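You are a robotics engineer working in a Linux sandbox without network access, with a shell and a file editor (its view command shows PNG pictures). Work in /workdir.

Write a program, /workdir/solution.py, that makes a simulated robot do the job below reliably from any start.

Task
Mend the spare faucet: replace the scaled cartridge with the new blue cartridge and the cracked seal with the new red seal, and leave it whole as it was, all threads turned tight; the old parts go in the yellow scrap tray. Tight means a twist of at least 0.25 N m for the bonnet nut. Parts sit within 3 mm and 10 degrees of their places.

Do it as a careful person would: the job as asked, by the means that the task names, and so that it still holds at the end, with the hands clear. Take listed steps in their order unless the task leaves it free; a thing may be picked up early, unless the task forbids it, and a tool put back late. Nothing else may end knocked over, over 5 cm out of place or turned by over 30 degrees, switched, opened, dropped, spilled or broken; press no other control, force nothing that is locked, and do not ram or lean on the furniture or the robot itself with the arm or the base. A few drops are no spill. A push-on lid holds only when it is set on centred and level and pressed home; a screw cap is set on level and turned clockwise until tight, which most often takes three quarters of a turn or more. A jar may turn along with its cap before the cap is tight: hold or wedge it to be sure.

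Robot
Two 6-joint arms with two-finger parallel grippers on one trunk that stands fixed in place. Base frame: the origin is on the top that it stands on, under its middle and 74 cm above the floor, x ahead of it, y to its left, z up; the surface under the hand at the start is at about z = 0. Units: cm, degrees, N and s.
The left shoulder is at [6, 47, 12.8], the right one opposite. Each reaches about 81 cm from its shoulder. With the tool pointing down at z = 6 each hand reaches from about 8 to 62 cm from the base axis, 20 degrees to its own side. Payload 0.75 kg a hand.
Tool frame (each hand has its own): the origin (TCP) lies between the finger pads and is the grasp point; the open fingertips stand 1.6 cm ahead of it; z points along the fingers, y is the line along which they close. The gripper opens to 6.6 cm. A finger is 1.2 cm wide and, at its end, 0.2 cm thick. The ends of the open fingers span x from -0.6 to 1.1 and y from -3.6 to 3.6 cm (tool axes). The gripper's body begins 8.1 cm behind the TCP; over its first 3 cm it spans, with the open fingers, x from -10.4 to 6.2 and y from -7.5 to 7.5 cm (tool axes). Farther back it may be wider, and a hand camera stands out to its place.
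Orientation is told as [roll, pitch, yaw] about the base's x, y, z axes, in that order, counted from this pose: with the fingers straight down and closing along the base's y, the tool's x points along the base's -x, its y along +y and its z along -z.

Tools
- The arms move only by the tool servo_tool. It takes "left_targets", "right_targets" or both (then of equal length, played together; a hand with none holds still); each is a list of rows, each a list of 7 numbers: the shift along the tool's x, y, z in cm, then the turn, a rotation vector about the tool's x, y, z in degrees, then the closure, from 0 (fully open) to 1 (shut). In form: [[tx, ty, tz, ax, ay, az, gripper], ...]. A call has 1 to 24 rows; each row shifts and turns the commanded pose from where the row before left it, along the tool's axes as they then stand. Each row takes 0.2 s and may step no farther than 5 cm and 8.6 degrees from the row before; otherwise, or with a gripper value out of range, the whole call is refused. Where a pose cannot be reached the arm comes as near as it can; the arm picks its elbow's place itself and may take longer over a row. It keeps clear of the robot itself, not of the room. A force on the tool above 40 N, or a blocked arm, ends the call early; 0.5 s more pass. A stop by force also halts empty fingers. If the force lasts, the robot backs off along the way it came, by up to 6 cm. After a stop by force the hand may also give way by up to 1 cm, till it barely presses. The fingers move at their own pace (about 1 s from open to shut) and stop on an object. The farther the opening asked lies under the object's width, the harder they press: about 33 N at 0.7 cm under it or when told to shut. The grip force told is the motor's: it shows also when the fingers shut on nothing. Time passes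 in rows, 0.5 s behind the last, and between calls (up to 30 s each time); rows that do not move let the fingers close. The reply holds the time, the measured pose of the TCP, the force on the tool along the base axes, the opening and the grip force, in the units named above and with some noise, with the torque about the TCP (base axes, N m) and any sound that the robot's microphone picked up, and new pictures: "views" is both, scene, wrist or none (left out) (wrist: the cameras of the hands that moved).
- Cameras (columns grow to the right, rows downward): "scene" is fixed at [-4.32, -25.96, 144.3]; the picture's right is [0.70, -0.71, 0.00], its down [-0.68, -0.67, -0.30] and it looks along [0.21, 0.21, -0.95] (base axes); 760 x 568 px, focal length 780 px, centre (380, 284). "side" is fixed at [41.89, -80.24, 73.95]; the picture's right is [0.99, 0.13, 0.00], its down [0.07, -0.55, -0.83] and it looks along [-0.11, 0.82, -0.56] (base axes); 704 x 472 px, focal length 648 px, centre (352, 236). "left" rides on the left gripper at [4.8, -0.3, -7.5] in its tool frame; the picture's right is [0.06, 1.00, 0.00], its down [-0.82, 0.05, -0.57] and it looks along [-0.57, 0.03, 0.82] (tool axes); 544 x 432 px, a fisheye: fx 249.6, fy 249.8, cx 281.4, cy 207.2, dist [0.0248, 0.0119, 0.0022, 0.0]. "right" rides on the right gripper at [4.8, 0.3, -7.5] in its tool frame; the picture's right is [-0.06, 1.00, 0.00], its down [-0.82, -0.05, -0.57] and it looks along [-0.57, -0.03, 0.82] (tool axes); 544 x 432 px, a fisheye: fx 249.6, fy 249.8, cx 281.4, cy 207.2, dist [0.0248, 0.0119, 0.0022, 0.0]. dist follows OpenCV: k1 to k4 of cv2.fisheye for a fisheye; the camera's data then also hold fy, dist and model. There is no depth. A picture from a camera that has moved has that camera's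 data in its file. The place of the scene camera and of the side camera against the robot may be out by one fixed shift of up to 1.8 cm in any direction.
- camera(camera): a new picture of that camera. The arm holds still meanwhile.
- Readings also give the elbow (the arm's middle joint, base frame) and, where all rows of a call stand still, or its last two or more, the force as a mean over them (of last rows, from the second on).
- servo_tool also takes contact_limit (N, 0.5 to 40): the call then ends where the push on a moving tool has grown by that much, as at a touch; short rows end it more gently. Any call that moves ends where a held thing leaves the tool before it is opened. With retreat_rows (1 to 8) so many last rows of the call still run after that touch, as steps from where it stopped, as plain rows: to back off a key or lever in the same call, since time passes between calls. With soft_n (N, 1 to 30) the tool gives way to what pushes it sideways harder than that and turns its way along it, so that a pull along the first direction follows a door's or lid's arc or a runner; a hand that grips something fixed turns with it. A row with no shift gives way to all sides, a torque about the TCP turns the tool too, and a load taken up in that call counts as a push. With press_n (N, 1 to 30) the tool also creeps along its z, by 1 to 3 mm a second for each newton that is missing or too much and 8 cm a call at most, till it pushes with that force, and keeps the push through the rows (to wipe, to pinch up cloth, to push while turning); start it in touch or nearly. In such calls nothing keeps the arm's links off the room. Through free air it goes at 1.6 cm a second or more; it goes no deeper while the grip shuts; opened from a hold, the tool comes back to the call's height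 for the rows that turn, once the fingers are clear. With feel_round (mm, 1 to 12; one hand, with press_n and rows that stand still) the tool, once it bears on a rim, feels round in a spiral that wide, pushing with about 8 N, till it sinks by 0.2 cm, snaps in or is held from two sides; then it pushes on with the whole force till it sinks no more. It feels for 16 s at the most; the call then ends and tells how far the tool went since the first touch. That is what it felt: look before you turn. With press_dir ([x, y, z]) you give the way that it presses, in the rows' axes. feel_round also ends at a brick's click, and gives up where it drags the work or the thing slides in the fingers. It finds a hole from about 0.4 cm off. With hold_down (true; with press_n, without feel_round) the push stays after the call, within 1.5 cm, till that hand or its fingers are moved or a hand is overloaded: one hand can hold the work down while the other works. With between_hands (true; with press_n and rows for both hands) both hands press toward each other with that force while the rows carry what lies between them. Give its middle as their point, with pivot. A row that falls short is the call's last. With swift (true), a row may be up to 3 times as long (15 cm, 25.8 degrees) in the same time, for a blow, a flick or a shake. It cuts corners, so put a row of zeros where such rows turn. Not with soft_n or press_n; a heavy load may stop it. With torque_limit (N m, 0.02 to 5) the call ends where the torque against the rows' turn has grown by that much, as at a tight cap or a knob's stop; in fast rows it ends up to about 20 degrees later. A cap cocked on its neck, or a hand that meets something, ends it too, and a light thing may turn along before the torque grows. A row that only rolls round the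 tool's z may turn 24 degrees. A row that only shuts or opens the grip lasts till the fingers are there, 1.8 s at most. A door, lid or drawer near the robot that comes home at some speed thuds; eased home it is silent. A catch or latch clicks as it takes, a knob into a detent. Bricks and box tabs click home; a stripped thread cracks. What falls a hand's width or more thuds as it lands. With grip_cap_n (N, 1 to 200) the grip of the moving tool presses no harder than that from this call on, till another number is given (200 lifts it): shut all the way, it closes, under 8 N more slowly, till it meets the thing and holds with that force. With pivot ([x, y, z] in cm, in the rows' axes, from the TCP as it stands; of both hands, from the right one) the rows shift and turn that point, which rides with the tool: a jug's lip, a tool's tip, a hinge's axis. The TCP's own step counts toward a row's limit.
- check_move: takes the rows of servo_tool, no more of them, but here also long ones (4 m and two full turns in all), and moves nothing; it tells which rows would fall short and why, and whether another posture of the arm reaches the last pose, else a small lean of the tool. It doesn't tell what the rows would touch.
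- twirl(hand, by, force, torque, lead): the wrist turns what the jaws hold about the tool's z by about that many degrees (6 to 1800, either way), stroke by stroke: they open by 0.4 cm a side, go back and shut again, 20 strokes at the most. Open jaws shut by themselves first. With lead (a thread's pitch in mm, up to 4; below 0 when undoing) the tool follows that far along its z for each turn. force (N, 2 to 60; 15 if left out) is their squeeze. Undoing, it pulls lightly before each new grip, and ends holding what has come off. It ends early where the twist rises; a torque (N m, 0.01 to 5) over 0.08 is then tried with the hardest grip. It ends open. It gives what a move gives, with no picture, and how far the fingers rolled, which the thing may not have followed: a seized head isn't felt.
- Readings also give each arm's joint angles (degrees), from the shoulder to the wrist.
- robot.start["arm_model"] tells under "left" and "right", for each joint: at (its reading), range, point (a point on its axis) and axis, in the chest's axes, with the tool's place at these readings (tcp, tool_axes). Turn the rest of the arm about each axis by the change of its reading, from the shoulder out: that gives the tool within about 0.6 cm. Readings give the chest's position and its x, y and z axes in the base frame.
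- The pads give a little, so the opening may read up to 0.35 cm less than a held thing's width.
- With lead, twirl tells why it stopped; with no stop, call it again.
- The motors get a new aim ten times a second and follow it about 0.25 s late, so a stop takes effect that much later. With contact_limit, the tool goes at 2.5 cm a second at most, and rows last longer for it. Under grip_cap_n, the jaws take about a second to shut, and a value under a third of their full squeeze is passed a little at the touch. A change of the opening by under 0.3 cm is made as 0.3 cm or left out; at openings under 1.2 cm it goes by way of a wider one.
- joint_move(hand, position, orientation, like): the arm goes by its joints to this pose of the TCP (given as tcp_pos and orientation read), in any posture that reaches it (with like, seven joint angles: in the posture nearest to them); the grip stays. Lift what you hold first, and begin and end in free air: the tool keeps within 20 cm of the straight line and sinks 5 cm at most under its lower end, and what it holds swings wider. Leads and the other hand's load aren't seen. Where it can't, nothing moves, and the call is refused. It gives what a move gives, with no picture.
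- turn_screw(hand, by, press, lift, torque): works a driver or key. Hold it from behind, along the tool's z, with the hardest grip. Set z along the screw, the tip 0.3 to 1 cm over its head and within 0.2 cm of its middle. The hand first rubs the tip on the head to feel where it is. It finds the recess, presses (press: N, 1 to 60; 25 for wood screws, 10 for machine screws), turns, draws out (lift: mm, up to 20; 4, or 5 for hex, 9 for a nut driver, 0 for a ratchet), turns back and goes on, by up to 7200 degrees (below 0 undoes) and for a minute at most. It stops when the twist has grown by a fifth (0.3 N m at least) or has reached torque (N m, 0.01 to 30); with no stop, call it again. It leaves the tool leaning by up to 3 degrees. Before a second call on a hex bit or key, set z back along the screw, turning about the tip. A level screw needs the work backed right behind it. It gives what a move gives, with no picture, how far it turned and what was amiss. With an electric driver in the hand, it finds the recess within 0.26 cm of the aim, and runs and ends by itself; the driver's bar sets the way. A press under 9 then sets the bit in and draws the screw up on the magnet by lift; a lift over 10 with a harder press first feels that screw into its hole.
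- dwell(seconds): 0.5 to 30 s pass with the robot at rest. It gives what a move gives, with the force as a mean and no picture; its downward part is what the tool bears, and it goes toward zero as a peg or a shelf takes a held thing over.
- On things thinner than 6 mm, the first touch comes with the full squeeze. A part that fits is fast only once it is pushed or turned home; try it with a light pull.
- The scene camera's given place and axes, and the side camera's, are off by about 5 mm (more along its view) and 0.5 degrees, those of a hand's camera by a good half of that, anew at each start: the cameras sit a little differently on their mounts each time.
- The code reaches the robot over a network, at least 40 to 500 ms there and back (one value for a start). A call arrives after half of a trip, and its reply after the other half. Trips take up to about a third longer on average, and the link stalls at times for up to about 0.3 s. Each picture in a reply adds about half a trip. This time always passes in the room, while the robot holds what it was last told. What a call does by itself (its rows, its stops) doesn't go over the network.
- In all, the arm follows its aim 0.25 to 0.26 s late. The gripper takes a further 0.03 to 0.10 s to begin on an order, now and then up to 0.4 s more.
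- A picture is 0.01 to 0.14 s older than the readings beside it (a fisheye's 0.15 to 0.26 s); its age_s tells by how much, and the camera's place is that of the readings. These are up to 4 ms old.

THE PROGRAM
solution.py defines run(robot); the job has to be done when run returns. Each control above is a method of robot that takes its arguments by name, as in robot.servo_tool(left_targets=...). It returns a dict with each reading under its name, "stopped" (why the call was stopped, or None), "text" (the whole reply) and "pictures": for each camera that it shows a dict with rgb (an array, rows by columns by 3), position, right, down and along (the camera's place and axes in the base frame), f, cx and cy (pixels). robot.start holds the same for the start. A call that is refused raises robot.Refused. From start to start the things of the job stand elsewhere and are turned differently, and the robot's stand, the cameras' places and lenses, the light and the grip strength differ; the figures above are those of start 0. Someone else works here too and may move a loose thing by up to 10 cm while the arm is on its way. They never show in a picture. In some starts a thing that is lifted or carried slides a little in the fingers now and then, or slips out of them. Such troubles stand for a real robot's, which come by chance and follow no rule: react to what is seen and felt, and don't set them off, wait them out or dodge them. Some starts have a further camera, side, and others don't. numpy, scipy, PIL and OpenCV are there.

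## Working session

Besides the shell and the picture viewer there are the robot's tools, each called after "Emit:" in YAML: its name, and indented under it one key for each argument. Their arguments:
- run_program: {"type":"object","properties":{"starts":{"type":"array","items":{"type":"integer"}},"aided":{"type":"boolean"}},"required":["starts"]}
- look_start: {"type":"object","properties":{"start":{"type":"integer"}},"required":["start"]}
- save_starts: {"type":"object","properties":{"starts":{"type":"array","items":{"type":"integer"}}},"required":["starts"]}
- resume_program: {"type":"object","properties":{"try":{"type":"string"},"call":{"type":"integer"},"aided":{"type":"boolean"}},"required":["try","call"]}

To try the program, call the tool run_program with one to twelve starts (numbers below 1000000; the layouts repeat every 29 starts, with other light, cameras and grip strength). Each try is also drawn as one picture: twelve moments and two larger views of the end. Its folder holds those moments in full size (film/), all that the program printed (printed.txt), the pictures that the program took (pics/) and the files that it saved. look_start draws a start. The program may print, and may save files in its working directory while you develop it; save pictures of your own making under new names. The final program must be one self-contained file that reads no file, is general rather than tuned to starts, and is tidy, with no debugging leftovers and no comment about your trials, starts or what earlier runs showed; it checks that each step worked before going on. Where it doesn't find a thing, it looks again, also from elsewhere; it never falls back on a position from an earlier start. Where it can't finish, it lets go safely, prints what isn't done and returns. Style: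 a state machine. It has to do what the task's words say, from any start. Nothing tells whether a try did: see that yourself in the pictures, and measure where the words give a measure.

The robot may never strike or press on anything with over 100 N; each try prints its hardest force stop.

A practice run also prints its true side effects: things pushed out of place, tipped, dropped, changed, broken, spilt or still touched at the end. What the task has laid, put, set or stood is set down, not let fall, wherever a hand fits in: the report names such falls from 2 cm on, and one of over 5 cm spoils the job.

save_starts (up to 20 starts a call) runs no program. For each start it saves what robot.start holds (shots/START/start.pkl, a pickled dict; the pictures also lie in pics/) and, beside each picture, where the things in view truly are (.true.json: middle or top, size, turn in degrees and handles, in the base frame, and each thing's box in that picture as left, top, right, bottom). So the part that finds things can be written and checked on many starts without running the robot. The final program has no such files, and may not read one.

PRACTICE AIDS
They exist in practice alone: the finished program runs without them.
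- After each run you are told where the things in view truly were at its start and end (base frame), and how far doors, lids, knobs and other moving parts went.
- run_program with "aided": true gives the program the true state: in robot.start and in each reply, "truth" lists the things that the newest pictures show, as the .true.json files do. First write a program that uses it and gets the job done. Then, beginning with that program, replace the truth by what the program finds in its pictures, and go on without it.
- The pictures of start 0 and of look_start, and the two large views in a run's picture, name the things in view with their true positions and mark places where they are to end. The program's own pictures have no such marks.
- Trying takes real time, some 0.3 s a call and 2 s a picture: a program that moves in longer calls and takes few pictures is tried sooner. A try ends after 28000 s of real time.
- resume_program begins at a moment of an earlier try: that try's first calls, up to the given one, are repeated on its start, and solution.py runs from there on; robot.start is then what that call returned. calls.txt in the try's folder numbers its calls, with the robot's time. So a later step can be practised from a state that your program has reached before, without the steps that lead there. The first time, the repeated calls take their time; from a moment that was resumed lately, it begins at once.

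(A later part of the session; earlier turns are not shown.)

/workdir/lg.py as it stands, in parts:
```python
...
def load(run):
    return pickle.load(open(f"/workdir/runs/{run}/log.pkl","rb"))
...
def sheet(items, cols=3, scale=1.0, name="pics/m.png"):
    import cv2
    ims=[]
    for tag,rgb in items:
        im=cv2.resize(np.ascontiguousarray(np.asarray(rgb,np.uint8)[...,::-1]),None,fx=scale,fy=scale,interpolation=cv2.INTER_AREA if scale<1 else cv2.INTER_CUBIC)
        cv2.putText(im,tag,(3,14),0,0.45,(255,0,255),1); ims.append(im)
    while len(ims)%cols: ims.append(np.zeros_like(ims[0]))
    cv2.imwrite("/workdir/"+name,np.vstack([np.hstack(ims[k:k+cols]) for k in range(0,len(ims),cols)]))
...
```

```bash
cd /workdir && grep -B12 "TEXT #58" runs/018_start0/dbg.txt | cut -c1-330 | grep -v marks; grep -B12 "TEXT #95" runs/018_start2/dbg.txt | cut -c1-330| grep -v marks; ls runs/018_start7/pics | head -20; python3 - <<'E'
from lg import *
items=[]
for run,ks in (("018_start7",[0,1,2,3]),("018_start3",[11,12,13,14]),("018_start0",[0])):
    start,log=load(run); on=False; L=[]
    for e in log:
        if e[0]=="note" and e[1].startswith("state recover"): on=True
        elif e[0]=="look" and on: L.append(e)
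    for k in ks: items.append(("%s t%.0f"%(run,L[k][3]["t"]),L[k][2]["rgb"]))
sheet(items,3,0.9)
E
```

```text
  SEARCH lever 4 1 0.38 [-8.79 22.94  2.7 ] -237/115 1 T [-5.84 24.36  0.2 ] 14/90
  check [-10.77  22.97  13.23] every row is in reach
  chose 1 of 45 room 9.9 twist 44
  SEARCH lever 4 2 0.43 [-9.06 22.9   2.02] 18/90 0 T [-5.84 24.36  0.2 ] 14/90
  check [-8.67 24.84 13.23] every row is in reach
  chose 0 of 45 room 9.4 twist 78
  SEARCH lever 4 3 0.44 [-9.   22.98  1.95] 13/90 0 T [-5.84 24.36  0.2 ] 14/90
  check [-10.31  26.92   2.64] left hand would fall short: row 4, 5 (row 4: the arm would meet the robot's body; short by 1.0 cm and 0.0 degrees; no clear posture reaches the last pose from here; it does with the tool turned by [-1.0, 10.0, -11.0] degrees about the base axes)
  chose 0 of 6 room 2.1 twist 88
  loose lever 0.44 [-6.91 21.08  2.01] 13/90 moved [ 0.04  0.17 -0.16] T [-5.84 24.36  0.2 ] 14/90
   TEXT #58 ["left hand out of reach, approached as far as the arm can: row 2 (row 2: the arm would meet the robot's body; short by 0.4 cm and 0.0 degrees)"]
  SEARCH lever 18 1 0.64 [-15.11 -23.44   1.38] -143/92 1 T [-18.33 -24.38  -0.7 ] -173/90
  check [-16.23 -25.08  13.23] every row is in reach
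  chose 0 of 45 room 9.9 twist 0
  SEARCH lever 4 1 0.56 [-15.25 -23.48   1.27] -172/90 0 T [-18.33 -24.38  -0.7 ] -173/90
  check [-15.23 -25.46  13.23] every row is in reach
  chose 1 of 45 room 9.9 twist 45
  SEARCH lever 4 2 0.60 [-15.16 -23.37   1.85] 26/86 1 T [-18.33 -24.38  -0.7 ] -173/90
  check [-14.4  -27.4    3.31] right hand would fall short: row 4, 5 (row 4: the arm would meet the robot's body; short by 0.9 cm and 0.0 degrees; no clear posture reaches the last pose from here; it does with the tool turned by [-15.0, -2.0, 0.0] degrees about the base axes)
  chose 0 of 6 room 2.7 twist 94
  loose lever 0.77 [-17.06 -21.26   1.17] 25/87 moved [-0.17 -0.18 -0.14] T [-18.33 -24.38  -0.7 ] -173/90
   TEXT #95 ["right hand out of reach, approached as far as the arm can: row 1 (row 1: the arm would meet the robot's body; short by 0.9 cm and 0.0 degrees)"]
000_left.json
000_left.png
000_right.json
000_right.png
000_scene.json
000_scene.png
000_side.json
000_side.png
003_left.json
003_left.png
005_left.json
005_left.png
006_left.json
006_left.png
011_left.json
011_left.png
016_scene.json
016_scene.png
018_left.json
018_left.png
```

View /workdir/pics/m.png

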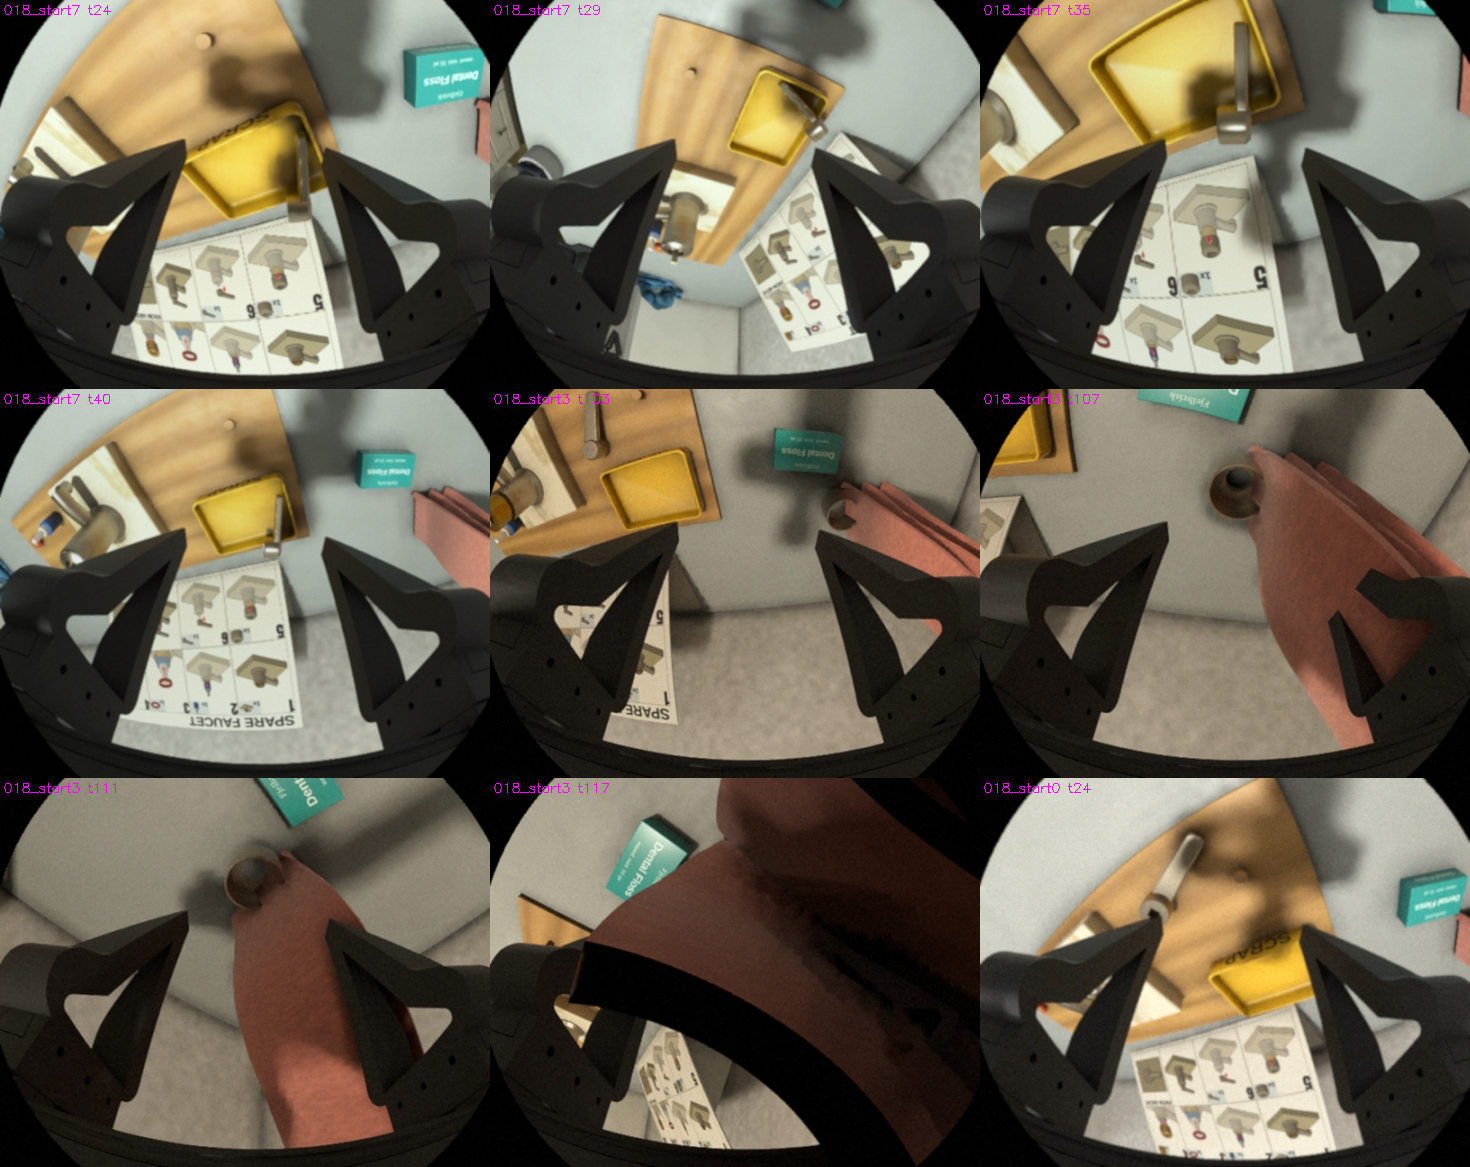

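```bash
cd /workdir && grep -h "  check" runs/01[4678]*/dbg.txt | sed 's/.*\] //' | grep -v "every row" | sed 's/^[^(]*(//; s/; no clear.*//; s/row [0-9]*: //' | cut -c1-110 | sort | uniq -c | sort -rn | head -30; grep -h "TEXT" runs/01[46]*/dbg.txt | grep -v heard | sed 's/.*TEXT #[0-9]* //' | cut -c1-150 | sed 's/[0-9.]\+/N/g' | sort | uniq -c | sort -rn | head; for s in 0 11 10 14 15; do echo "=== $s"; sed -n '/FELL/,$p' runs/018_start$s/dbg.txt | grep "FELL\|TROUBLE\|RESULT\|== seized\|== down\|TEXT" | grep -v "out of reach" | cut -c1-170 | tail -32; done
```

```text
     14 degrees about the base axes)
    299 ['head pan, tilt: [-N, N]']
     24 ['stopped in row N (left hand): the torque grew by the amount asked; the commanded pose is now the measured one']
     11 ["stopped in row N (right hand): the force on the tool changed by as much as was asked; the commanded pose now lies on the row's line, as far along as
      8 ['stopped in row N (right hand): the torque grew by the amount asked; the commanded pose is now the measured one']
      4 ["stopped in row N (left hand): the force on the tool changed by as much as was asked; the commanded pose now lies on the row's line, as far along as 
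      3 ['stopped in row N (left hand): the held thing left the tool; the commanded pose is now the measured one']
      2 ['the right tool went since the first touch: [-N, N, -N]']
      2 ['head pan, tilt: [-N, N]', 'stopped in row N (left hand): the torque grew by the amount asked; the commanded pose is now the measured one']
      1 ['the right tool went since the first touch: [-N, -N, -N]', 'stopped in row N (right hand): it sank and bears again, or is held from two side
      1 ['the left tool went since the first touch: [N, -N, -N]', 'stopped in row N (left hand): it sank and bears again, or is held from two sides; 
=== 0
TROUBLE recover the lever was missed
== seized lever t 89.6 #40 l [-6.46 15.34  3.01] h-62 l43 w 1.66 F [4.6, -2.1, -0.3] 0.03
== down lever t 103.8 #47 l [-8.76 24.27  6.99] h20 l60 w 1.66 F [-1.2, 0.3, -6.7] -0.08
TROUBLE recover the left hand was held up
TROUBLE recover the left hand was held up
TROUBLE recover the left hand was held up
TROUBLE recover the left hand was held up
TROUBLE recover the left hand was held up
TROUBLE recover the left hand was held up
RESULT lever ['117/178']: 0 (266s) T [-5.84 24.36  0.2 ] 14/90
== seized dome t 290.2 #119 l [-0.18  0.14 13.2 ] h-52 l19 w 5.18 F [0.3, 0.7, 5.5] -0.01
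   TEXT #120 ['heard: pop']
FELL dome from [ 5.91 20.91  8.92] T [ 9.6 19.7  1.3] -31/90
== seized dome t 325.4 #136 l [ 9.02 19.93  6.24] h-35 l0 w 0.19 F [-3.5, 1.3, 0.7] 0.02
TROUBLE recover the dome was missed
== seized dome t 347.9 #148 l [ 7.4  18.11  3.89] h-136 l31 w 5.18 F [-8.6, 2.1, 2.4] 0.02
== down dome t 366.2 #157 l [-4.4  16.68  3.35] h64 l30 w 5.18 F [-0.2, -1.1, -3.6] 0.04
== seized dome t 385.6 #167 l [-4.24 16.87  3.35] h-69 l50 w 5.18 F [0.5, 0.9, 0.9] -0.09
== down dome t 403.6 #177 l [-7.33 18.51  3.6 ] h77 l39 w 5.18 F [3.3, -2.1, -3.5] -0.03
== seized dome t 428.4 #189 l [-7.82 17.32  3.21] h-88 l52 w 5.12 F [-1.9, -0.6, 3.5] 0.1
== down dome t 448.0 #200 l [-7.37 18.56  3.73] h77 l37 w 5.12 F [-0.9, -2.6, -3.4] 0.14
== seized dome t 479.2 #215 l [-8.31 15.61  3.27] h-75 l50 w 5.12 F [-2.2, -0.5, 2.5] 0.14
== down dome t 495.9 #224 l [-7.38 18.45  3.91] h78 l39 w 5.09 F [0.8, -0.1, -6.5] 0.12
== seized dome t 519.4 #235 l [-7.52 17.91  4.29] h77 l15 w 5.09 F [1.9, -2.5, 7.2] 0.13
== down dome t 535.6 #243 l [-4.73 13.22  4.03] h-77 l15 w 5.09 F [0.8, -0.8, -2.9] -0.05
TROUBLE recover the dome is not where it was
TROUBLE recover the dome is not where it was
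== seized dome t 592.1 #268 l [-4.59 13.51  4.2 ] h-77 l52 w 5.12 F [-3.0, 0.7, 1.8] 0.02
== down dome t 609.5 #277 l [-7.28 18.88  3.73] h77 l39 w 5.09 F [3.2, -1.5, -4.8] -0.03
== seized dome t 635.2 #291 l [-7.43 18.07  4.04] h-52 l19 w 5.15 F [-3.6, 3.6, 1.1] 0.02
RESULT dome ['-31/90']: 4 (344s) T [-7.4 18.1  4.1] -102/0
== down dome t 648.7 #300 l [-2.79 13.95  4.3 ] h-41 l20 w 5.12 F [2.5, -2.9, -5.1] -0.12
=== 11
FELL bonnet nut from [-6.83 20.48  9.38] T [-11.7  32.9   0. ] 74/180
== seized bonnet nut t 211.8 #114 l [-11.55  32.41   1.61] h-74 l39 w 4.32 F [-0.6, 1.8, -0.4] 0.05
== down bonnet nut t 224.7 #121 l [-8.64 23.85  3.79] h-178 l52 w 4.3 F [-1.0, 0.9, -3.8] -0.12
== seized bonnet nut t 241.7 #130 l [-8.87 23.68  3.91] h1 l14 w 4.28 F [-1.8, 3.8, 3.9] -0.04
== down bonnet nut t 257.7 #139 l [-8.98 23.94  3.96] h-178 l14 w 4.28 F [1.4, -1.9, -6.6] -0.02
== seized bonnet nut t 268.2 #146 l [-8.46 23.99  3.66] h-179 l51 w 4.28 F [0.2, 0.4, 3.1] -0.07
   TEXT #147 ['stopped in row 7 (left hand): the held thing left the tool; the commanded pose is now the measured one']
TROUBLE recover the bonnet nut slipped from the hand
== seized bonnet nut t 291.8 #159 l [-7.52 24.07  2.77] h42 l38 w 4.35 F [1.8, -2.8, -0.3] 0.06
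== down bonnet nut t 308.7 #168 l [-8.39 23.82  3.43] h-178 l52 w 4.3 F [-1.4, 0.8, -4.3] -0.09
== seized bonnet nut t 325.7 #177 l [-8.85 23.56  3.94] h1 l15 w 4.3 F [-1.5, 1.9, 3.9] -0.06
== down bonnet nut t 340.7 #185 l [-9.09 23.9   3.97] h-178 l15 w 4.28 F [1.4, -0.8, -5.3] -0.02
== seized bonnet nut t 350.9 #192 l [-8.66 23.86  3.75] h-178 l52 w 4.28 F [4.6, -2.3, 2.9] -0.17
== down bonnet nut t 367.7 #200 l [-7.38 21.86  2.66] h-269 l38 w 4.28 F [0.7, -1.9, -4.1] 0.18
== seized bonnet nut t 385.2 #210 l [-7.28 20.8   2.92] h-94 l19 w 4.33 F [1.6, -2.9, -0.3] 0.02
RESULT bonnet nut ['74/180']: 2 (225s) T [-7.  20.8  4.3] 150/1
== down bonnet nut t 396.9 #217 l [ 0.09 16.9   3.14] h6 l19 w 4.28 F [0.8, -0.1, -5.9] -0.01
=== 10
== seized new cartridge t 75.2 #49 r [ -9.01 -26.92   8.17] h35 l19 w 0.79 F [-0.7, -1.6, 0.6] -0.09
RESULT new cartridge ['-72/90']: 1 (48s) T [ -8.89 -26.68   4.2 ] -55/2
FELL new cartridge from [ -7.27 -22.44   8.41] T [-17.69 -19.    -0.8 ] -136/90
== seized new cartridge t 99.9 #66 r [-17.14 -18.53   2.16] h-136 l30 w 2.86 F [0.4, -0.6, 2.6] 0.08
== down new cartridge t 120.0 #76 r [  7.72 -15.67   3.37] h-74 l28 w 2.86 F [-2.9, -3.4, -3.8] 0.09
== seized new cartridge t 136.0 #85 r [  7.99 -15.51   3.11] h-254 l52 w 3.04 F [-5.9, -1.9, 2.7] -0.17
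TROUBLE recover the new cartridge does not come down on its spot
== down new cartridge t 155.0 #98 r [  2.97 -25.91   3.67] h67 l37 w 3.04 F [-0.2, 0.6, -5.6] 0.06
== seized new cartridge t 179.5 #113 r [  2.8  -26.91   8.42] h-82 l20 w 0.79 F [-3.4, -3.9, -0.1] 0.1
RESULT new cartridge ['-136/90']: 2 (104s) T [  2.75 -26.58   3.9 ] -171/1
== down new cartridge t 191.8 #121 r [ 10.63 -18.25   8.29] h40 l20 w 0.79 F [3.4, 3.4, -3.7] 0.01
== seized new seal t 203.8 #131 r [ -4.22 -24.23   3.36] h62 l19 w 2.91 F [1.0, 1.3, -0.3] 0.08
   TEXT #134 ['heard: thud']
FELL new seal from [  1.8  -18.64  12.93] T [  3.2 -20.6   0.9] 172/0
== seized new seal t 221.6 #146 r [  3.35 -20.55   2.78] h63 l20 w 2.32 F [-1.0, -1.5, 9.3] 0.1
RESULT new seal ['172/0']: 1 (18s) T [  3.3 -20.6   4.4] 176/1
FELL new seal from [ -8.48 -12.99  11.57] T [ -6.3 -11.3   0.9] -153/0
== seized new seal t 240.2 #159 r [ -6.27 -10.92   2.95] h76 l20 w 1.93 F [-0.7, -0.9, 4.0] -0.02
TROUBLE recover the new seal was missed
== seized new seal t 258.0 #173 r [ -5.93 -11.05   2.86] h77 l21 w 1.97 F [0.3, 1.0, 8.4] 0.06
TROUBLE recover the new seal was missed
== seized new seal t 272.4 #183 r [ -5.75 -10.94   3.08] h66 l21 w 2.02 F [0.5, 1.9, -0.3] 0.07
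TROUBLE recover the new seal was missed
== seized new seal t 286.8 #193 r [ -6.62 -10.92   2.84] h66 l20 w 2.29 F [-7.0, -3.5, 10.8] 0.06
TROUBLE recover the new seal was missed
== seized new seal t 304.0 #207 r [ -6.23 -10.9    3.  ] h77 l21 w 1.89 F [-2.6, -4.2, 0.7] -0.09
TROUBLE recover the new seal was missed
== seized new seal t 322.0 #221 r [ -7.07 -10.4    2.86] h78 l21 w 2.12 F [-5.2, -5.8, 12.6] -0.01
TROUBLE recover the new seal was missed
== seized new seal t 340.0 #235 r [ -6.44 -10.68   2.86] h77 l20 w 2.09 F [-0.9, -4.5, 14.9] 0.1
TROUBLE recover the new seal was missed
RESULT new seal ['-153/0']: 0 (119s) T [ -6.7 -10.8   0.9] -163/0
=== 14
FELL cracked seal from [ 3.44 13.59  7.66] T [ 2.5 10.8  0.9] -18/0
== seized cracked seal t 219.5 #136 l [ 3.96 10.9   2.93] h-92 l16 w 0.44 F [2.0, -1.1, 10.8] -0.1
TROUBLE recover the cracked seal slipped from the hand
   TEXT #140 ['heard: thud']
== seized cracked seal t 238.9 #149 l [ 9.13 19.91  3.27] h-24 l15 w 2.07 F [-2.1, 1.1, 8.8] 0.07
TROUBLE recover the cracked seal was missed
RESULT cracked seal ['-18/0']: 3 (48s) T [ 9.  20.   1.3] 87/180
== seized cracked seal t 252.3 #159 l [ 9.46 20.42  3.25] h-32 l15 w 1.97 F [0.8, 0.7, 5.9] -0.07
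TROUBLE again the cracked seal was missed
== seized cracked seal t 266.7 #171 l [ 9.26 19.8   3.26] h-29 l15 w 2.01 F [-2.2, 2.0, 4.6] -0.01
TROUBLE again the cracked seal was missed
== seized cracked seal t 278.6 #181 l [ 9.09 19.55  3.3 ] h-28 l15 w 2.04 F [1.1, -1.4, 3.0] 0.08
TROUBLE again the cracked seal was missed
== seized cracked seal t 294.5 #193 l [ 9.4  19.85  3.25] h-31 l15 w 2.01 F [-5.0, 3.6, 7.5] 0.05
TROUBLE again the cracked seal was missed
== seized cracked seal t 307.6 #203 l [ 9.33 20.11  3.29] h-28 l15 w 2.01 F [-4.1, 3.5, 6.0] -0.01
TROUBLE again the cracked seal was missed
== seized cracked seal t 322.3 #214 l [ 9.72 20.49  3.29] h-15 l15 w 2.07 F [-1.4, 1.2, 7.8] 0.07
TROUBLE again the cracked seal was missed
== seized cracked seal t 340.9 #229 l [10.31 20.88  3.04] h0 l1 w 2.07 F [1.6, -0.3, 6.2] 0.0
TROUBLE again the cracked seal was missed
== seized scaled cartridge t 353.8 #237 l [ 0.03 -0.17 15.94] h-90 l20 w 0.82 F [1.0, -2.3, 4.7] -0.05
== down scaled cartridge t 366.1 #246 l [-8.71 26.6   8.48] h-38 l20 w 0.78 F [4.4, -3.1, -3.2] 0.03
=== 15
FELL cracked seal from [-5.85 18.22 12.66] T [-8.2 16.6  0.9] -21/0
== seized cracked seal t 216.7 #142 l [-9.21 16.46  2.61] h-167 l29 w 1.9 F [-1.4, 3.3, 2.9] -0.06
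TROUBLE recover the cracked seal was missed
== seized cracked seal t 234.5 #151 l [-9.05 16.29  2.56] h-167 l30 w 1.95 F [-0.6, -2.7, 4.2] 0.18
TROUBLE recover the cracked seal was missed
== seized cracked seal t 255.8 #163 l [-8.88 15.98  2.54] h-167 l30 w 2.23 F [-1.2, -1.4, 12.4] 0.08
TROUBLE recover the cracked seal was missed
== seized cracked seal t 274.3 #173 l [-8.94 16.1   2.63] h-166 l29 w 1.9 F [-0.1, -0.8, 0.7] -0.09
TROUBLE recover the cracked seal was missed
== seized cracked seal t 292.6 #182 l [-8.88 15.94  2.57] h-166 l30 w 1.95 F [-1.4, -2.2, 8.9] 0.04
TROUBLE recover the cracked seal was missed
== seized cracked seal t 314.0 #192 l [-8.77 16.19  2.54] h-164 l30 w 2.6 F [-7.4, 7.2, 17.5] 0.11
   TEXT #198 ['stopped in row 8 (left hand): the force on the tool passed its limit at 45 N (the readings are from after the stop); the commanded pose is now the measured
TROUBLE recover the left hand was held up on its way
== down cracked seal t 346.6 #209 l [ 8.13 20.66  3.01] h-108 l22 w 1.88 F [3.6, -2.4, -3.2] 0.12
RESULT cracked seal ['-21/0']: 7 (157s) T [ 8.3 21.3  1.3] 41/0
== seized scaled cartridge t 364.1 #220 l [ 0.15 -0.01 15.94] h-89 l19 w 0.8 F [0.0, -0.6, -0.6] 0.04
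== down scaled cartridge t 375.4 #228 l [-8.62 26.67  8.51] h-26 l19 w 0.8 F [0.8, -1.2, -6.9] -0.03
```

```bash
cd /workdir && sed -n '/FELL dome/,$p' runs/018_start0/dbg.txt | grep "FELL\|TROUBLE\|RESULT\|== seized\|== down\|SEARCH\|  held\|  loose\|sink" | cut -c1-160 | head -90
```

```text
FELL dome from [ 5.91 20.91  8.92] T [ 9.6 19.7  1.3] -31/90
  SEARCH dome 4 1 0.26 [ 7.71 18.13  4.34] -96/117 1 T [ 9.6 19.7  1.3] -31/90
  SEARCH dome 4 2 0.38 [ 9.55 19.75  3.94] -124/90 0 T [ 9.6 19.7  1.3] -31/90
  SEARCH dome 4 3 0.42 [ 9.55 19.71  4.02] -125/90 0 T [ 9.6 19.7  1.3] -31/90
  loose dome 0.56 [ 8.38 18.06  3.95] -126/90 moved [-0.02 -0.01 -0.06] T [ 9.6 19.7  1.3] -31/90
  loose dome 0.47 [ 8.41 17.92  3.8 ] -126/90 moved [ 0.03 -0.15 -0.15] T [ 9.6 19.7  1.3] -31/90
== seized dome t 325.4 #136 l [ 9.02 19.93  6.24] h-35 l0 w 0.19 F [-3.5, 1.3, 0.7] 0.02
TROUBLE recover the dome was missed
  SEARCH dome 4 1 0.50 [ 7.34 18.12  3.52] -1/180 0 T [ 7.4 18.   1.3] -57/180
  SEARCH dome 4 2 0.56 [ 7.33 18.08  3.57] -1/180 0 T [ 7.4 18.   1.3] -57/180
  loose dome 0.60 [ 7.37 18.06  5.57] -1/180 moved [ 0.05 -0.01 -0.  ] T [ 7.4 18.   1.3] -57/180
  loose dome 0.62 [ 7.39 18.07  5.59] -1/179 moved [0.02 0.01 0.02] T [ 7.4 18.   1.3] -57/180
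== seized dome t 347.9 #148 l [ 7.4  18.11  3.89] h-136 l31 w 5.18 F [-8.6, 2.1, 2.4] 0.02
  held dome 0.51 [ 7.18 18.14  8.77] tilt 179.5 slid [-0.01  0.    0.04] T [ 7.3 18.1  4.5] -57/180
  held dome 0.52 [-4.54 17.13 11.8 ] tilt 179.3 slid [ 0.03  0.   -0.03] T [-4.5 16.8  7.6] 144/179
  sink [-0.03  0.09  0.09]
  sink [-0.03  0.15 -0.29]
  sink [-0.04  0.16 -0.3 ]
== down dome t 366.2 #157 l [-4.4  16.68  3.35] h64 l30 w 5.18 F [-0.2, -1.1, -3.6] 0.04
  loose dome 0.58 [-4.43 16.61  5.07] -160/179 moved [-0.04 -0.14 -0.01] T [-4.3 16.3  0.9] 143/180
  loose dome 0.47 [-4.26 16.47  5.11] -160/179 moved [ 0.16 -0.14  0.04] T [-4.3 16.3  0.9] 143/180
  loose dome 0.53 [-4.22 16.3   5.08] -160/178 moved [ 0.04 -0.16 -0.04] T [-4.3 16.3  0.9] 143/180
== seized dome t 385.6 #167 l [-4.24 16.87  3.35] h-69 l50 w 5.18 F [0.5, 0.9, 0.9] -0.09
  held dome 0.46 [-4.1  16.55  8.53] tilt 179.4 slid [ 0.03  0.02 -0.06] T [-4.1 16.4  4.3] 143/179
  held dome 0.42 [-7.09 20.02 10.66] tilt 90.1 slid [-0.02  0.   -0.01] T [-7.6 17.9  7.1] -102/91
  sink [-0.08  0.03 -0.04]
  sink [-0.18  0.14 -0.1 ]
  sink [-0.08  0.13 -0.08]
== down dome t 403.6 #177 l [-7.33 18.51  3.6 ] h77 l39 w 5.18 F [3.3, -2.1, -3.5] -0.03
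  loose dome 0.27 [-7.46 19.43  3.67] 67/90 moved [-0.51 -0.81  0.16] T [-7.9 16.9  0.9] -69/180
  SEARCH dome 4 1 0.51 [-7.89 17.05  3.03] 2/180 0 T [-7.9 16.9  0.9] -69/180
  SEARCH dome 4 2 0.54 [-7.92 17.07  3.  ] 2/180 0 T [-7.9 16.9  0.9] -69/180
  loose dome 0.44 [-7.8  16.95  5.08] 1/179 moved [ 0.13 -0.12  0.08] T [-7.9 16.9  0.9] -69/180
  loose dome 0.42 [-7.84 16.94  5.03] 1/179 moved [-0.04 -0.01 -0.05] T [-7.9 16.9  0.9] -69/180
== seized dome t 428.4 #189 l [-7.82 17.32  3.21] h-88 l52 w 5.12 F [-1.9, -0.6, 3.5] 0.1
  held dome 0.37 [-7.5  16.79  8.33] tilt 178.5 slid [-0.11  0.01 -0.01] T [-7.4 16.8  4.1] -68/179
  held dome 0.46 [-7.29 20.36 10.37] tilt 90.0 slid [-0.06  0.    0.06] T [-7.8 18.1  7.3] 78/90
  sink [-0.27  0.07 -0.15]
  sink [-0.22  0.02 -0.25]
  sink [-0.19 -0.01 -0.16]
  sink [-0.14 -0.02 -0.12]
== down dome t 448.0 #200 l [-7.37 18.56  3.73] h77 l37 w 5.12 F [-0.9, -2.6, -3.4] 0.14
  loose dome 0.11 [-7.11 20.21  3.66] 40/90 moved [-0.13 -0.23  0.15] T [-8.1 15.1  0.9] 105/180
  SEARCH dome 4 1 0.41 [-8.21 15.34  3.06] -3/180 0 T [-8.1 15.1  0.9] 105/180
  SEARCH dome 4 2 0.47 [-8.21 15.33  3.01] -3/180 0 T [-8.1 15.1  0.9] 105/180
  SEARCH dome 4 3 0.42 [-8.16 15.32  3.01] -1/180 0 T [-8.1 15.1  0.9] 105/180
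  loose dome 0.48 [-8.16 15.18  4.96] -1/180 moved [-0.02 -0.14 -0.05] T [-8.1 15.1  0.9] 105/180
  loose dome 0.50 [-8.19 15.23  4.93] -1/179 moved [-0.03  0.04 -0.03] T [-8.1 15.1  0.9] 105/180
== seized dome t 479.2 #215 l [-8.31 15.61  3.27] h-75 l50 w 5.12 F [-2.2, -0.5, 2.5] 0.14
  held dome 0.43 [-8.28 15.36  7.91] tilt 179.1 slid [-0.02  0.   -0.05] T [-8.2 15.3  3.8] 105/179
  held dome 0.40 [-7.15 20.22 10.57] tilt 89.3 slid [-0.02  0.01  0.01] T [-7.6 18.1  8.1] -102/90
  sink [0.02 0.1  0.06]
  sink [-0.03  0.13 -0.23]
  sink [-0.06  0.17 -0.24]
== down dome t 495.9 #224 l [-7.38 18.45  3.91] h78 l39 w 5.09 F [0.8, -0.1, -6.5] 0.12
  loose dome 0.57 [-6.99 20.03  3.42] 80/91 moved [ 0.06 -0.13 -0.09] T [-7.4 17.9  0.8] -101/90
  SEARCH dome 4 1 0.51 [-7.42 18.19  3.5 ] 79/90 0 T [-7.4 17.9  0.8] -101/90
  SEARCH dome 4 2 0.54 [-7.45 18.25  3.49] 78/90 0 T [-7.4 17.9  0.8] -101/90
  loose dome 0.55 [-6.99 20.25  3.54] 79/90 moved [0.06 0.04 0.05] T [-7.4 17.9  0.8] -101/90
  loose dome 0.36 [-6.93 20.29  3.48] 78/91 moved [ 0.06  0.04 -0.06] T [-7.4 17.9  0.8] -101/90
== seized dome t 519.4 #235 l [-7.52 17.91  4.29] h77 l15 w 5.09 F [1.9, -2.5, 7.2] 0.13
  held dome 0.44 [-6.9  20.09  6.98] tilt 89.5 slid [ 0.06  0.05 -0.07] T [-7.3 17.7  4.4] -102/89
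  held dome 0.48 [-4.05 10.61 10.07] tilt 89.9 slid [ 0.    0.01 -0.01] T [-4.6 12.7  7.8] 105/89
  sink [0.11 0.02 0.  ]
  sink [ 0.05  0.05 -0.05]
== down dome t 535.6 #243 l [-4.73 13.22  4.03] h-77 l15 w 5.09 F [0.8, -0.8, -2.9] -0.05
  loose dome 0.52 [-4.16 10.69  3.34] -77/90 moved [-0.04 -0.12 -0.17] T [-4.5 12.7  0.9] 102/90
  loose dome 0.51 [-3.74 10.75  3.31] -76/91 moved [ 0.41  0.06 -0.04] T [-4.5 12.7  0.9] 102/90
  loose dome 0.28 [-3.51 10.49  3.01] -73/90 moved [ 0.24 -0.27 -0.3 ] T [-4.5 12.7  0.9] 102/90
TROUBLE recover the dome is not where it was
  SEARCH dome 4 1 0.44 [-4.51 12.87  3.56] -77/90 0 T [-4.5 12.7  0.9] 102/90
  SEARCH dome 4 2 0.45 [-4.56 12.85  3.61] -78/90 0 T [-4.5 12.7  0.9] 102/90
  SEARCH dome 4 3 0.49 [-4.51 12.76  3.55] -77/90 0 T [-4.5 12.7  0.9] 102/90
  loose dome 0.56 [-4.01 10.7   3.52] -77/90 moved [ 0.06 -0.11 -0.03] T [-4.5 12.7  0.9] 102/90
  loose dome 0.29 [-4.03 10.37  3.37] -78/90 moved [-0.02 -0.33 -0.15] T [-4.5 12.7  0.9] 102/90
TROUBLE recover the dome is not where it was
  SEARCH dome 4 1 0.47 [-4.51 12.82  3.57] -77/90 0 T [-4.5 12.7  0.9] 102/90
  SEARCH dome 4 2 0.47 [-4.54 12.79  3.58] -78/90 0 T [-4.5 12.7  0.9] 102/90
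  SEARCH dome 4 3 0.51 [-4.51 12.72  3.56] -77/90 0 T [-4.5 12.7  0.9] 102/90
  loose dome 0.56 [-4.09 10.65  3.54] -77/91 moved [-0.03 -0.11 -0.04] T [-4.5 12.7  0.9] 102/90
  loose dome 0.51 [-4.1  10.67  3.56] -77/91 moved [-0.02  0.02  0.02] T [-4.5 12.7  0.9] 102/90
== seized dome t 592.1 #268 l [-4.59 13.51  4.2 ] h-77 l52 w 5.12 F [-3.0, 0.7, 1.8] 0.02
  held dome 0.48 [-3.61 10.77  6.81] tilt 90.4 slid [-0.01  0.03 -0.08] T [-4.  12.8  4.1] 102/90
  held dome 0.51 [-7.72 18.29  7.73] tilt 0.4 slid [-0.05  0.   -0.02] T [-7.7 18.2  7.8] -101/1
  sink [ 0.04  0.06 -0.02]
  sink [-0.05  0.08 -0.16]
  sink [-0.06  0.09 -0.28]
== down dome t 609.5 #277 l [-7.28 18.88  3.73] h77 l39 w 5.09 F [3.2, -1.5, -4.8] -0.03
  loose dome 0.79 [-7.46 18.14  0.75] 78/0 moved [-0.   -0.07 -0.12] T [-7.5 18.1  0.9] -102/0
  SEARCH dome 4 1 0.51 [-7.51 18.32  2.79] -3/0 0 T [-7.5 18.1  0.9] -102/0
```

```bash
cd /workdir && grep -B16 -A14 "TEXT #198" runs/018_start15/dbg.txt | grep -v "marks\|settle" | cut -c1-230; python3 - <<'E'
from lg import *
start,log=load("018_start15")
for e in log:
    if e[0]=="call" and 314<e[4]["t"]<340: print("  ",e[4]["t"],len(e[2]),e[3],e[4]["left_width"],np.round(e[5][0],2),np.round(e[5][1][:,2],2),e[4]["left_wrist_force"],e[4]["left_joint angles"])
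E
grep -B12 -A3 "TEXT #147" runs/018_start11/dbg.txt | grep -v "marks" | cut -c1-200; grep -B22  "does not come down" runs/018_start10/dbg.txt | grep -v "marks" | cut -c1-200
```

```text
  loose cracked seal 0.72 [-7.83 16.23  1.03] 0/0 moved [-0.06  0.01  0.06] T [-7.8 16.2  0.9] -17/0
  sink [-0.06  0.13 -0.35]
== seized cracked seal t 314.0 #192 l [-8.77 16.19  2.54] h-164 l30 w 2.6 F [-7.4, 7.2, 17.5] 0.11
  held cracked seal 0.23 [-7.49 15.58  5.04] tilt 3.1 slid [-0.03  0.   -0.  ] T [-7.6 15.5  4.7] -16/3
  check [ 5.15 21.93 20.71] every row is in reach
  chose 0 of 45 room 9.9 twist 0
  TRAY 0.84 0.77 [ 8.28 20.37  0.75] 0 0.51 [ 9.74 21.82  0.87] 90 0.77 [ 8.28 20.37  0.75] 0 T [ 8.  20.5  0.9] 0/0
  check [ 8.28 20.75  2.7 ] every row is in reach
  chose 308 of 440 room 0.6 twist 140
  held cracked seal 0.50 [10.91 21.28  9.25] tilt 75.1 slid [ 1.98 -0.03 -0.36] T [ 9.2 20.9  7.9] -23/1
  loose tray 0.84 [ 7.96 20.52  0.61] 0/0 moved [-0.32  0.15 -0.15] T [ 8.  20.5  0.9] 0/0
   TEXT #198 ['stopped in row 8 (left hand): the force on the tool passed its limit at 45 N (the readings are from after the stop); the commanded pose is now the measured one']
TROUBLE recover the left hand was held up on its way
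###### recover 7 t 329.8 #198
  check [ 4.94 21.84 20.71] every row is in reach
  chose 0 of 45 room 9.9 twist 0
  TRAY 0.84 0.64 [ 8.26 20.68  0.77] 0 0.46 [ 9.75 20.08  0.89] -270 0.65 [ 8.27 20.68  0.77] 0 T [ 8.  20.5  0.9] 0/0
  check [ 8.46 21.71  3.57] every row is in reach
  chose 289 of 375 room 0.8 twist 79
  held cracked seal 0.33 [ 9.52 24.83  9.38] tilt 97.1 slid [ 0.69 -0.02  0.32] T [ 8.7 22.2  8. ] 42/15
  loose tray 0.79 [ 8.15 20.43  0.77] 0/0 moved [-0.12 -0.26  0.  ] T [ 8.  20.5  0.9] 0/0
  sink [-0.17 -0.14  0.09]
   316.0 7 {'views': 'wrist'} 1.88 [-8.5  15.38  6.57] [ 0.51  0.09 -0.86] [1.0, -0.8, -7.1] [64.6, -6.5, 0.0, 137.2, -37.2, 50.1, -70.0]
   321.8 24 {'views': 'wrist'} 1.88 [ 5.09 22.08 20.35] [ 0.14 -0.08 -0.99] [-8.1, 4.6, -4.2] [21.3, -3.9, 0.0, 99.7, 5.4, 75.9, 0.3]
   327.5 23 {'views': 'wrist'} 1.88 [ 8.3  20.76  9.58] [ 0.49  0.07 -0.87] [0.6, -0.1, 4.7] [31.0, 1.5, 0.0, 119.9, -26.6, 40.3, -118.8]
   329.8 12 {} 1.88 [ 8.41 20.93  6.81] [ 0.88  0.12 -0.47] [-2.5, 1.2, 3.3] [41.1, 9.0, 0.0, 138.2, -104.1, 46.7, -31.9]
   335.4 24 {} 1.88 [ 4.86 21.97 20.94] [ 0.15 -0.08 -0.99] [0.5, -1.3, -4.4] [22.0, -5.0, 0.0, 99.6, 5.1, 76.4, 0.6]
   336.4 2 {'views': 'wrist'} 1.88 [ 4.82 21.97 21.04] [ 0.15 -0.08 -0.99] [0.5, -0.7, -5.2] [22.0, -5.0, 0.0, 99.5, 5.3, 76.5, 0.6]
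  sink [-0.04  0.01 -0.18]
  sink [-0.04  0.03 -0.19]
== down bonnet nut t 257.7 #139 l [-8.98 23.94  3.96] h-178 l14 w 4.28 F [1.4, -1.9, -6.6] -0.02
  loose bonnet nut 0.68 [-10.2   23.88   2.98] -179/90 moved [ 0.09 -0.03 -0.16] T [-8.8 23.8  0.1] -178/90
  check [-8.3  23.92  3.7 ] every row is in reach
  chose 0 of 2 room 1.1 twist 142
  loose bonnet nut 0.75 [-10.33  23.89   2.91] -179/90 moved [-0.13  0.01 -0.07] T [-8.8 23.8  0.1] -178/90
  loose bonnet nut 0.57 [-10.34  23.9    2.93] -180/90 moved [-0.01  0.01  0.01] T [-8.8 23.8  0.1] -178/90
  settle [-0.03 -0.11 -0.06] [-0.03 -0.06  0.1 ]
  settled [-0.03 -0.11 -0.06]
== seized bonnet nut t 268.2 #146 l [-8.46 23.99  3.66] h-179 l51 w 4.28 F [0.2, 0.4, 3.1] -0.07
   TEXT #147 ['stopped in row 7 (left hand): the held thing left the tool; the commanded pose is now the measured one']
TROUBLE recover the bonnet nut slipped from the hand
###### recover 2 t 270.9 #147
== find bonnet nut t 272.5 #148 l [-8.44 24.04  6.95] h-179 l51 w 5.73 F [1.1, -1.0, -0.3] -0.03
  sink [-0.08 -0.1  -0.14]
  sink [-0.09 -0.11 -0.37]
== down new cartridge t 120.0 #76 r [  7.72 -15.67   3.37] h-74 l28 w 2.86 F [-2.9, -3.4, -3.8] 0.09
  loose new cartridge 0.50 [  7.6  -13.29   2.38] -256/90 moved [0.51 0.3  0.  ] T [  8.46 -16.46   0.2 ] -74/90
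  check [  8.27 -15.95   3.12] every row is in reach
  chose 0 of 2 room 1.5 twist 80
  loose new cartridge 0.54 [  7.24 -13.     2.17] -254/89 moved [-0.36  0.28 -0.21] T [  8.46 -16.46   0.2 ] -74/90
  loose new cartridge 0.59 [  7.26 -12.93   2.27] -254/90 moved [0.02 0.07 0.1 ] T [  8.46 -16.46   0.2 ] -74/90
  settle [-0.09  0.19 -0.1 ] [ 0.1  -0.13  0.01]
  settle [ 0.01 -0.03 -0.06] [-0.62 -0.62  0.12]
  settled [ 0.01 -0.03 -0.06]
== seized new cartridge t 136.0 #85 r [  7.99 -15.51   3.11] h-254 l52 w 3.04 F [-5.9, -1.9, 2.7] -0.17
  held new cartridge 0.43 [  7.39 -13.32   5.14] tilt 89.4 slid [ 0.29 -0.09 -0.27] T [  8.46 -16.46   3.1 ] -75/90
  check [ -8.56 -26.07   3.2 ] every row is in reach
  chose 137 of 2098 room 1.7 twist 0
  AFRESH [0 0 0] 1 [0 0 0] 1
  held new cartridge 0.42 [ -8.81 -26.68   7.82] tilt 1.4 slid [-0.07 -0.07 -0.03] T [ -8.75 -26.51   7.5 ] 176/1
  settle [ 0.09  0.05 -0.  ] [-0.13  0.01  0.38]
  settled [ 0.09  0.05 -0.  ]
  sink [ 0.08  0.14 -0.11]
  sink [ 0.07  0.11 -0.63]
TROUBLE recover the new cartridge does not come down on its spot
```

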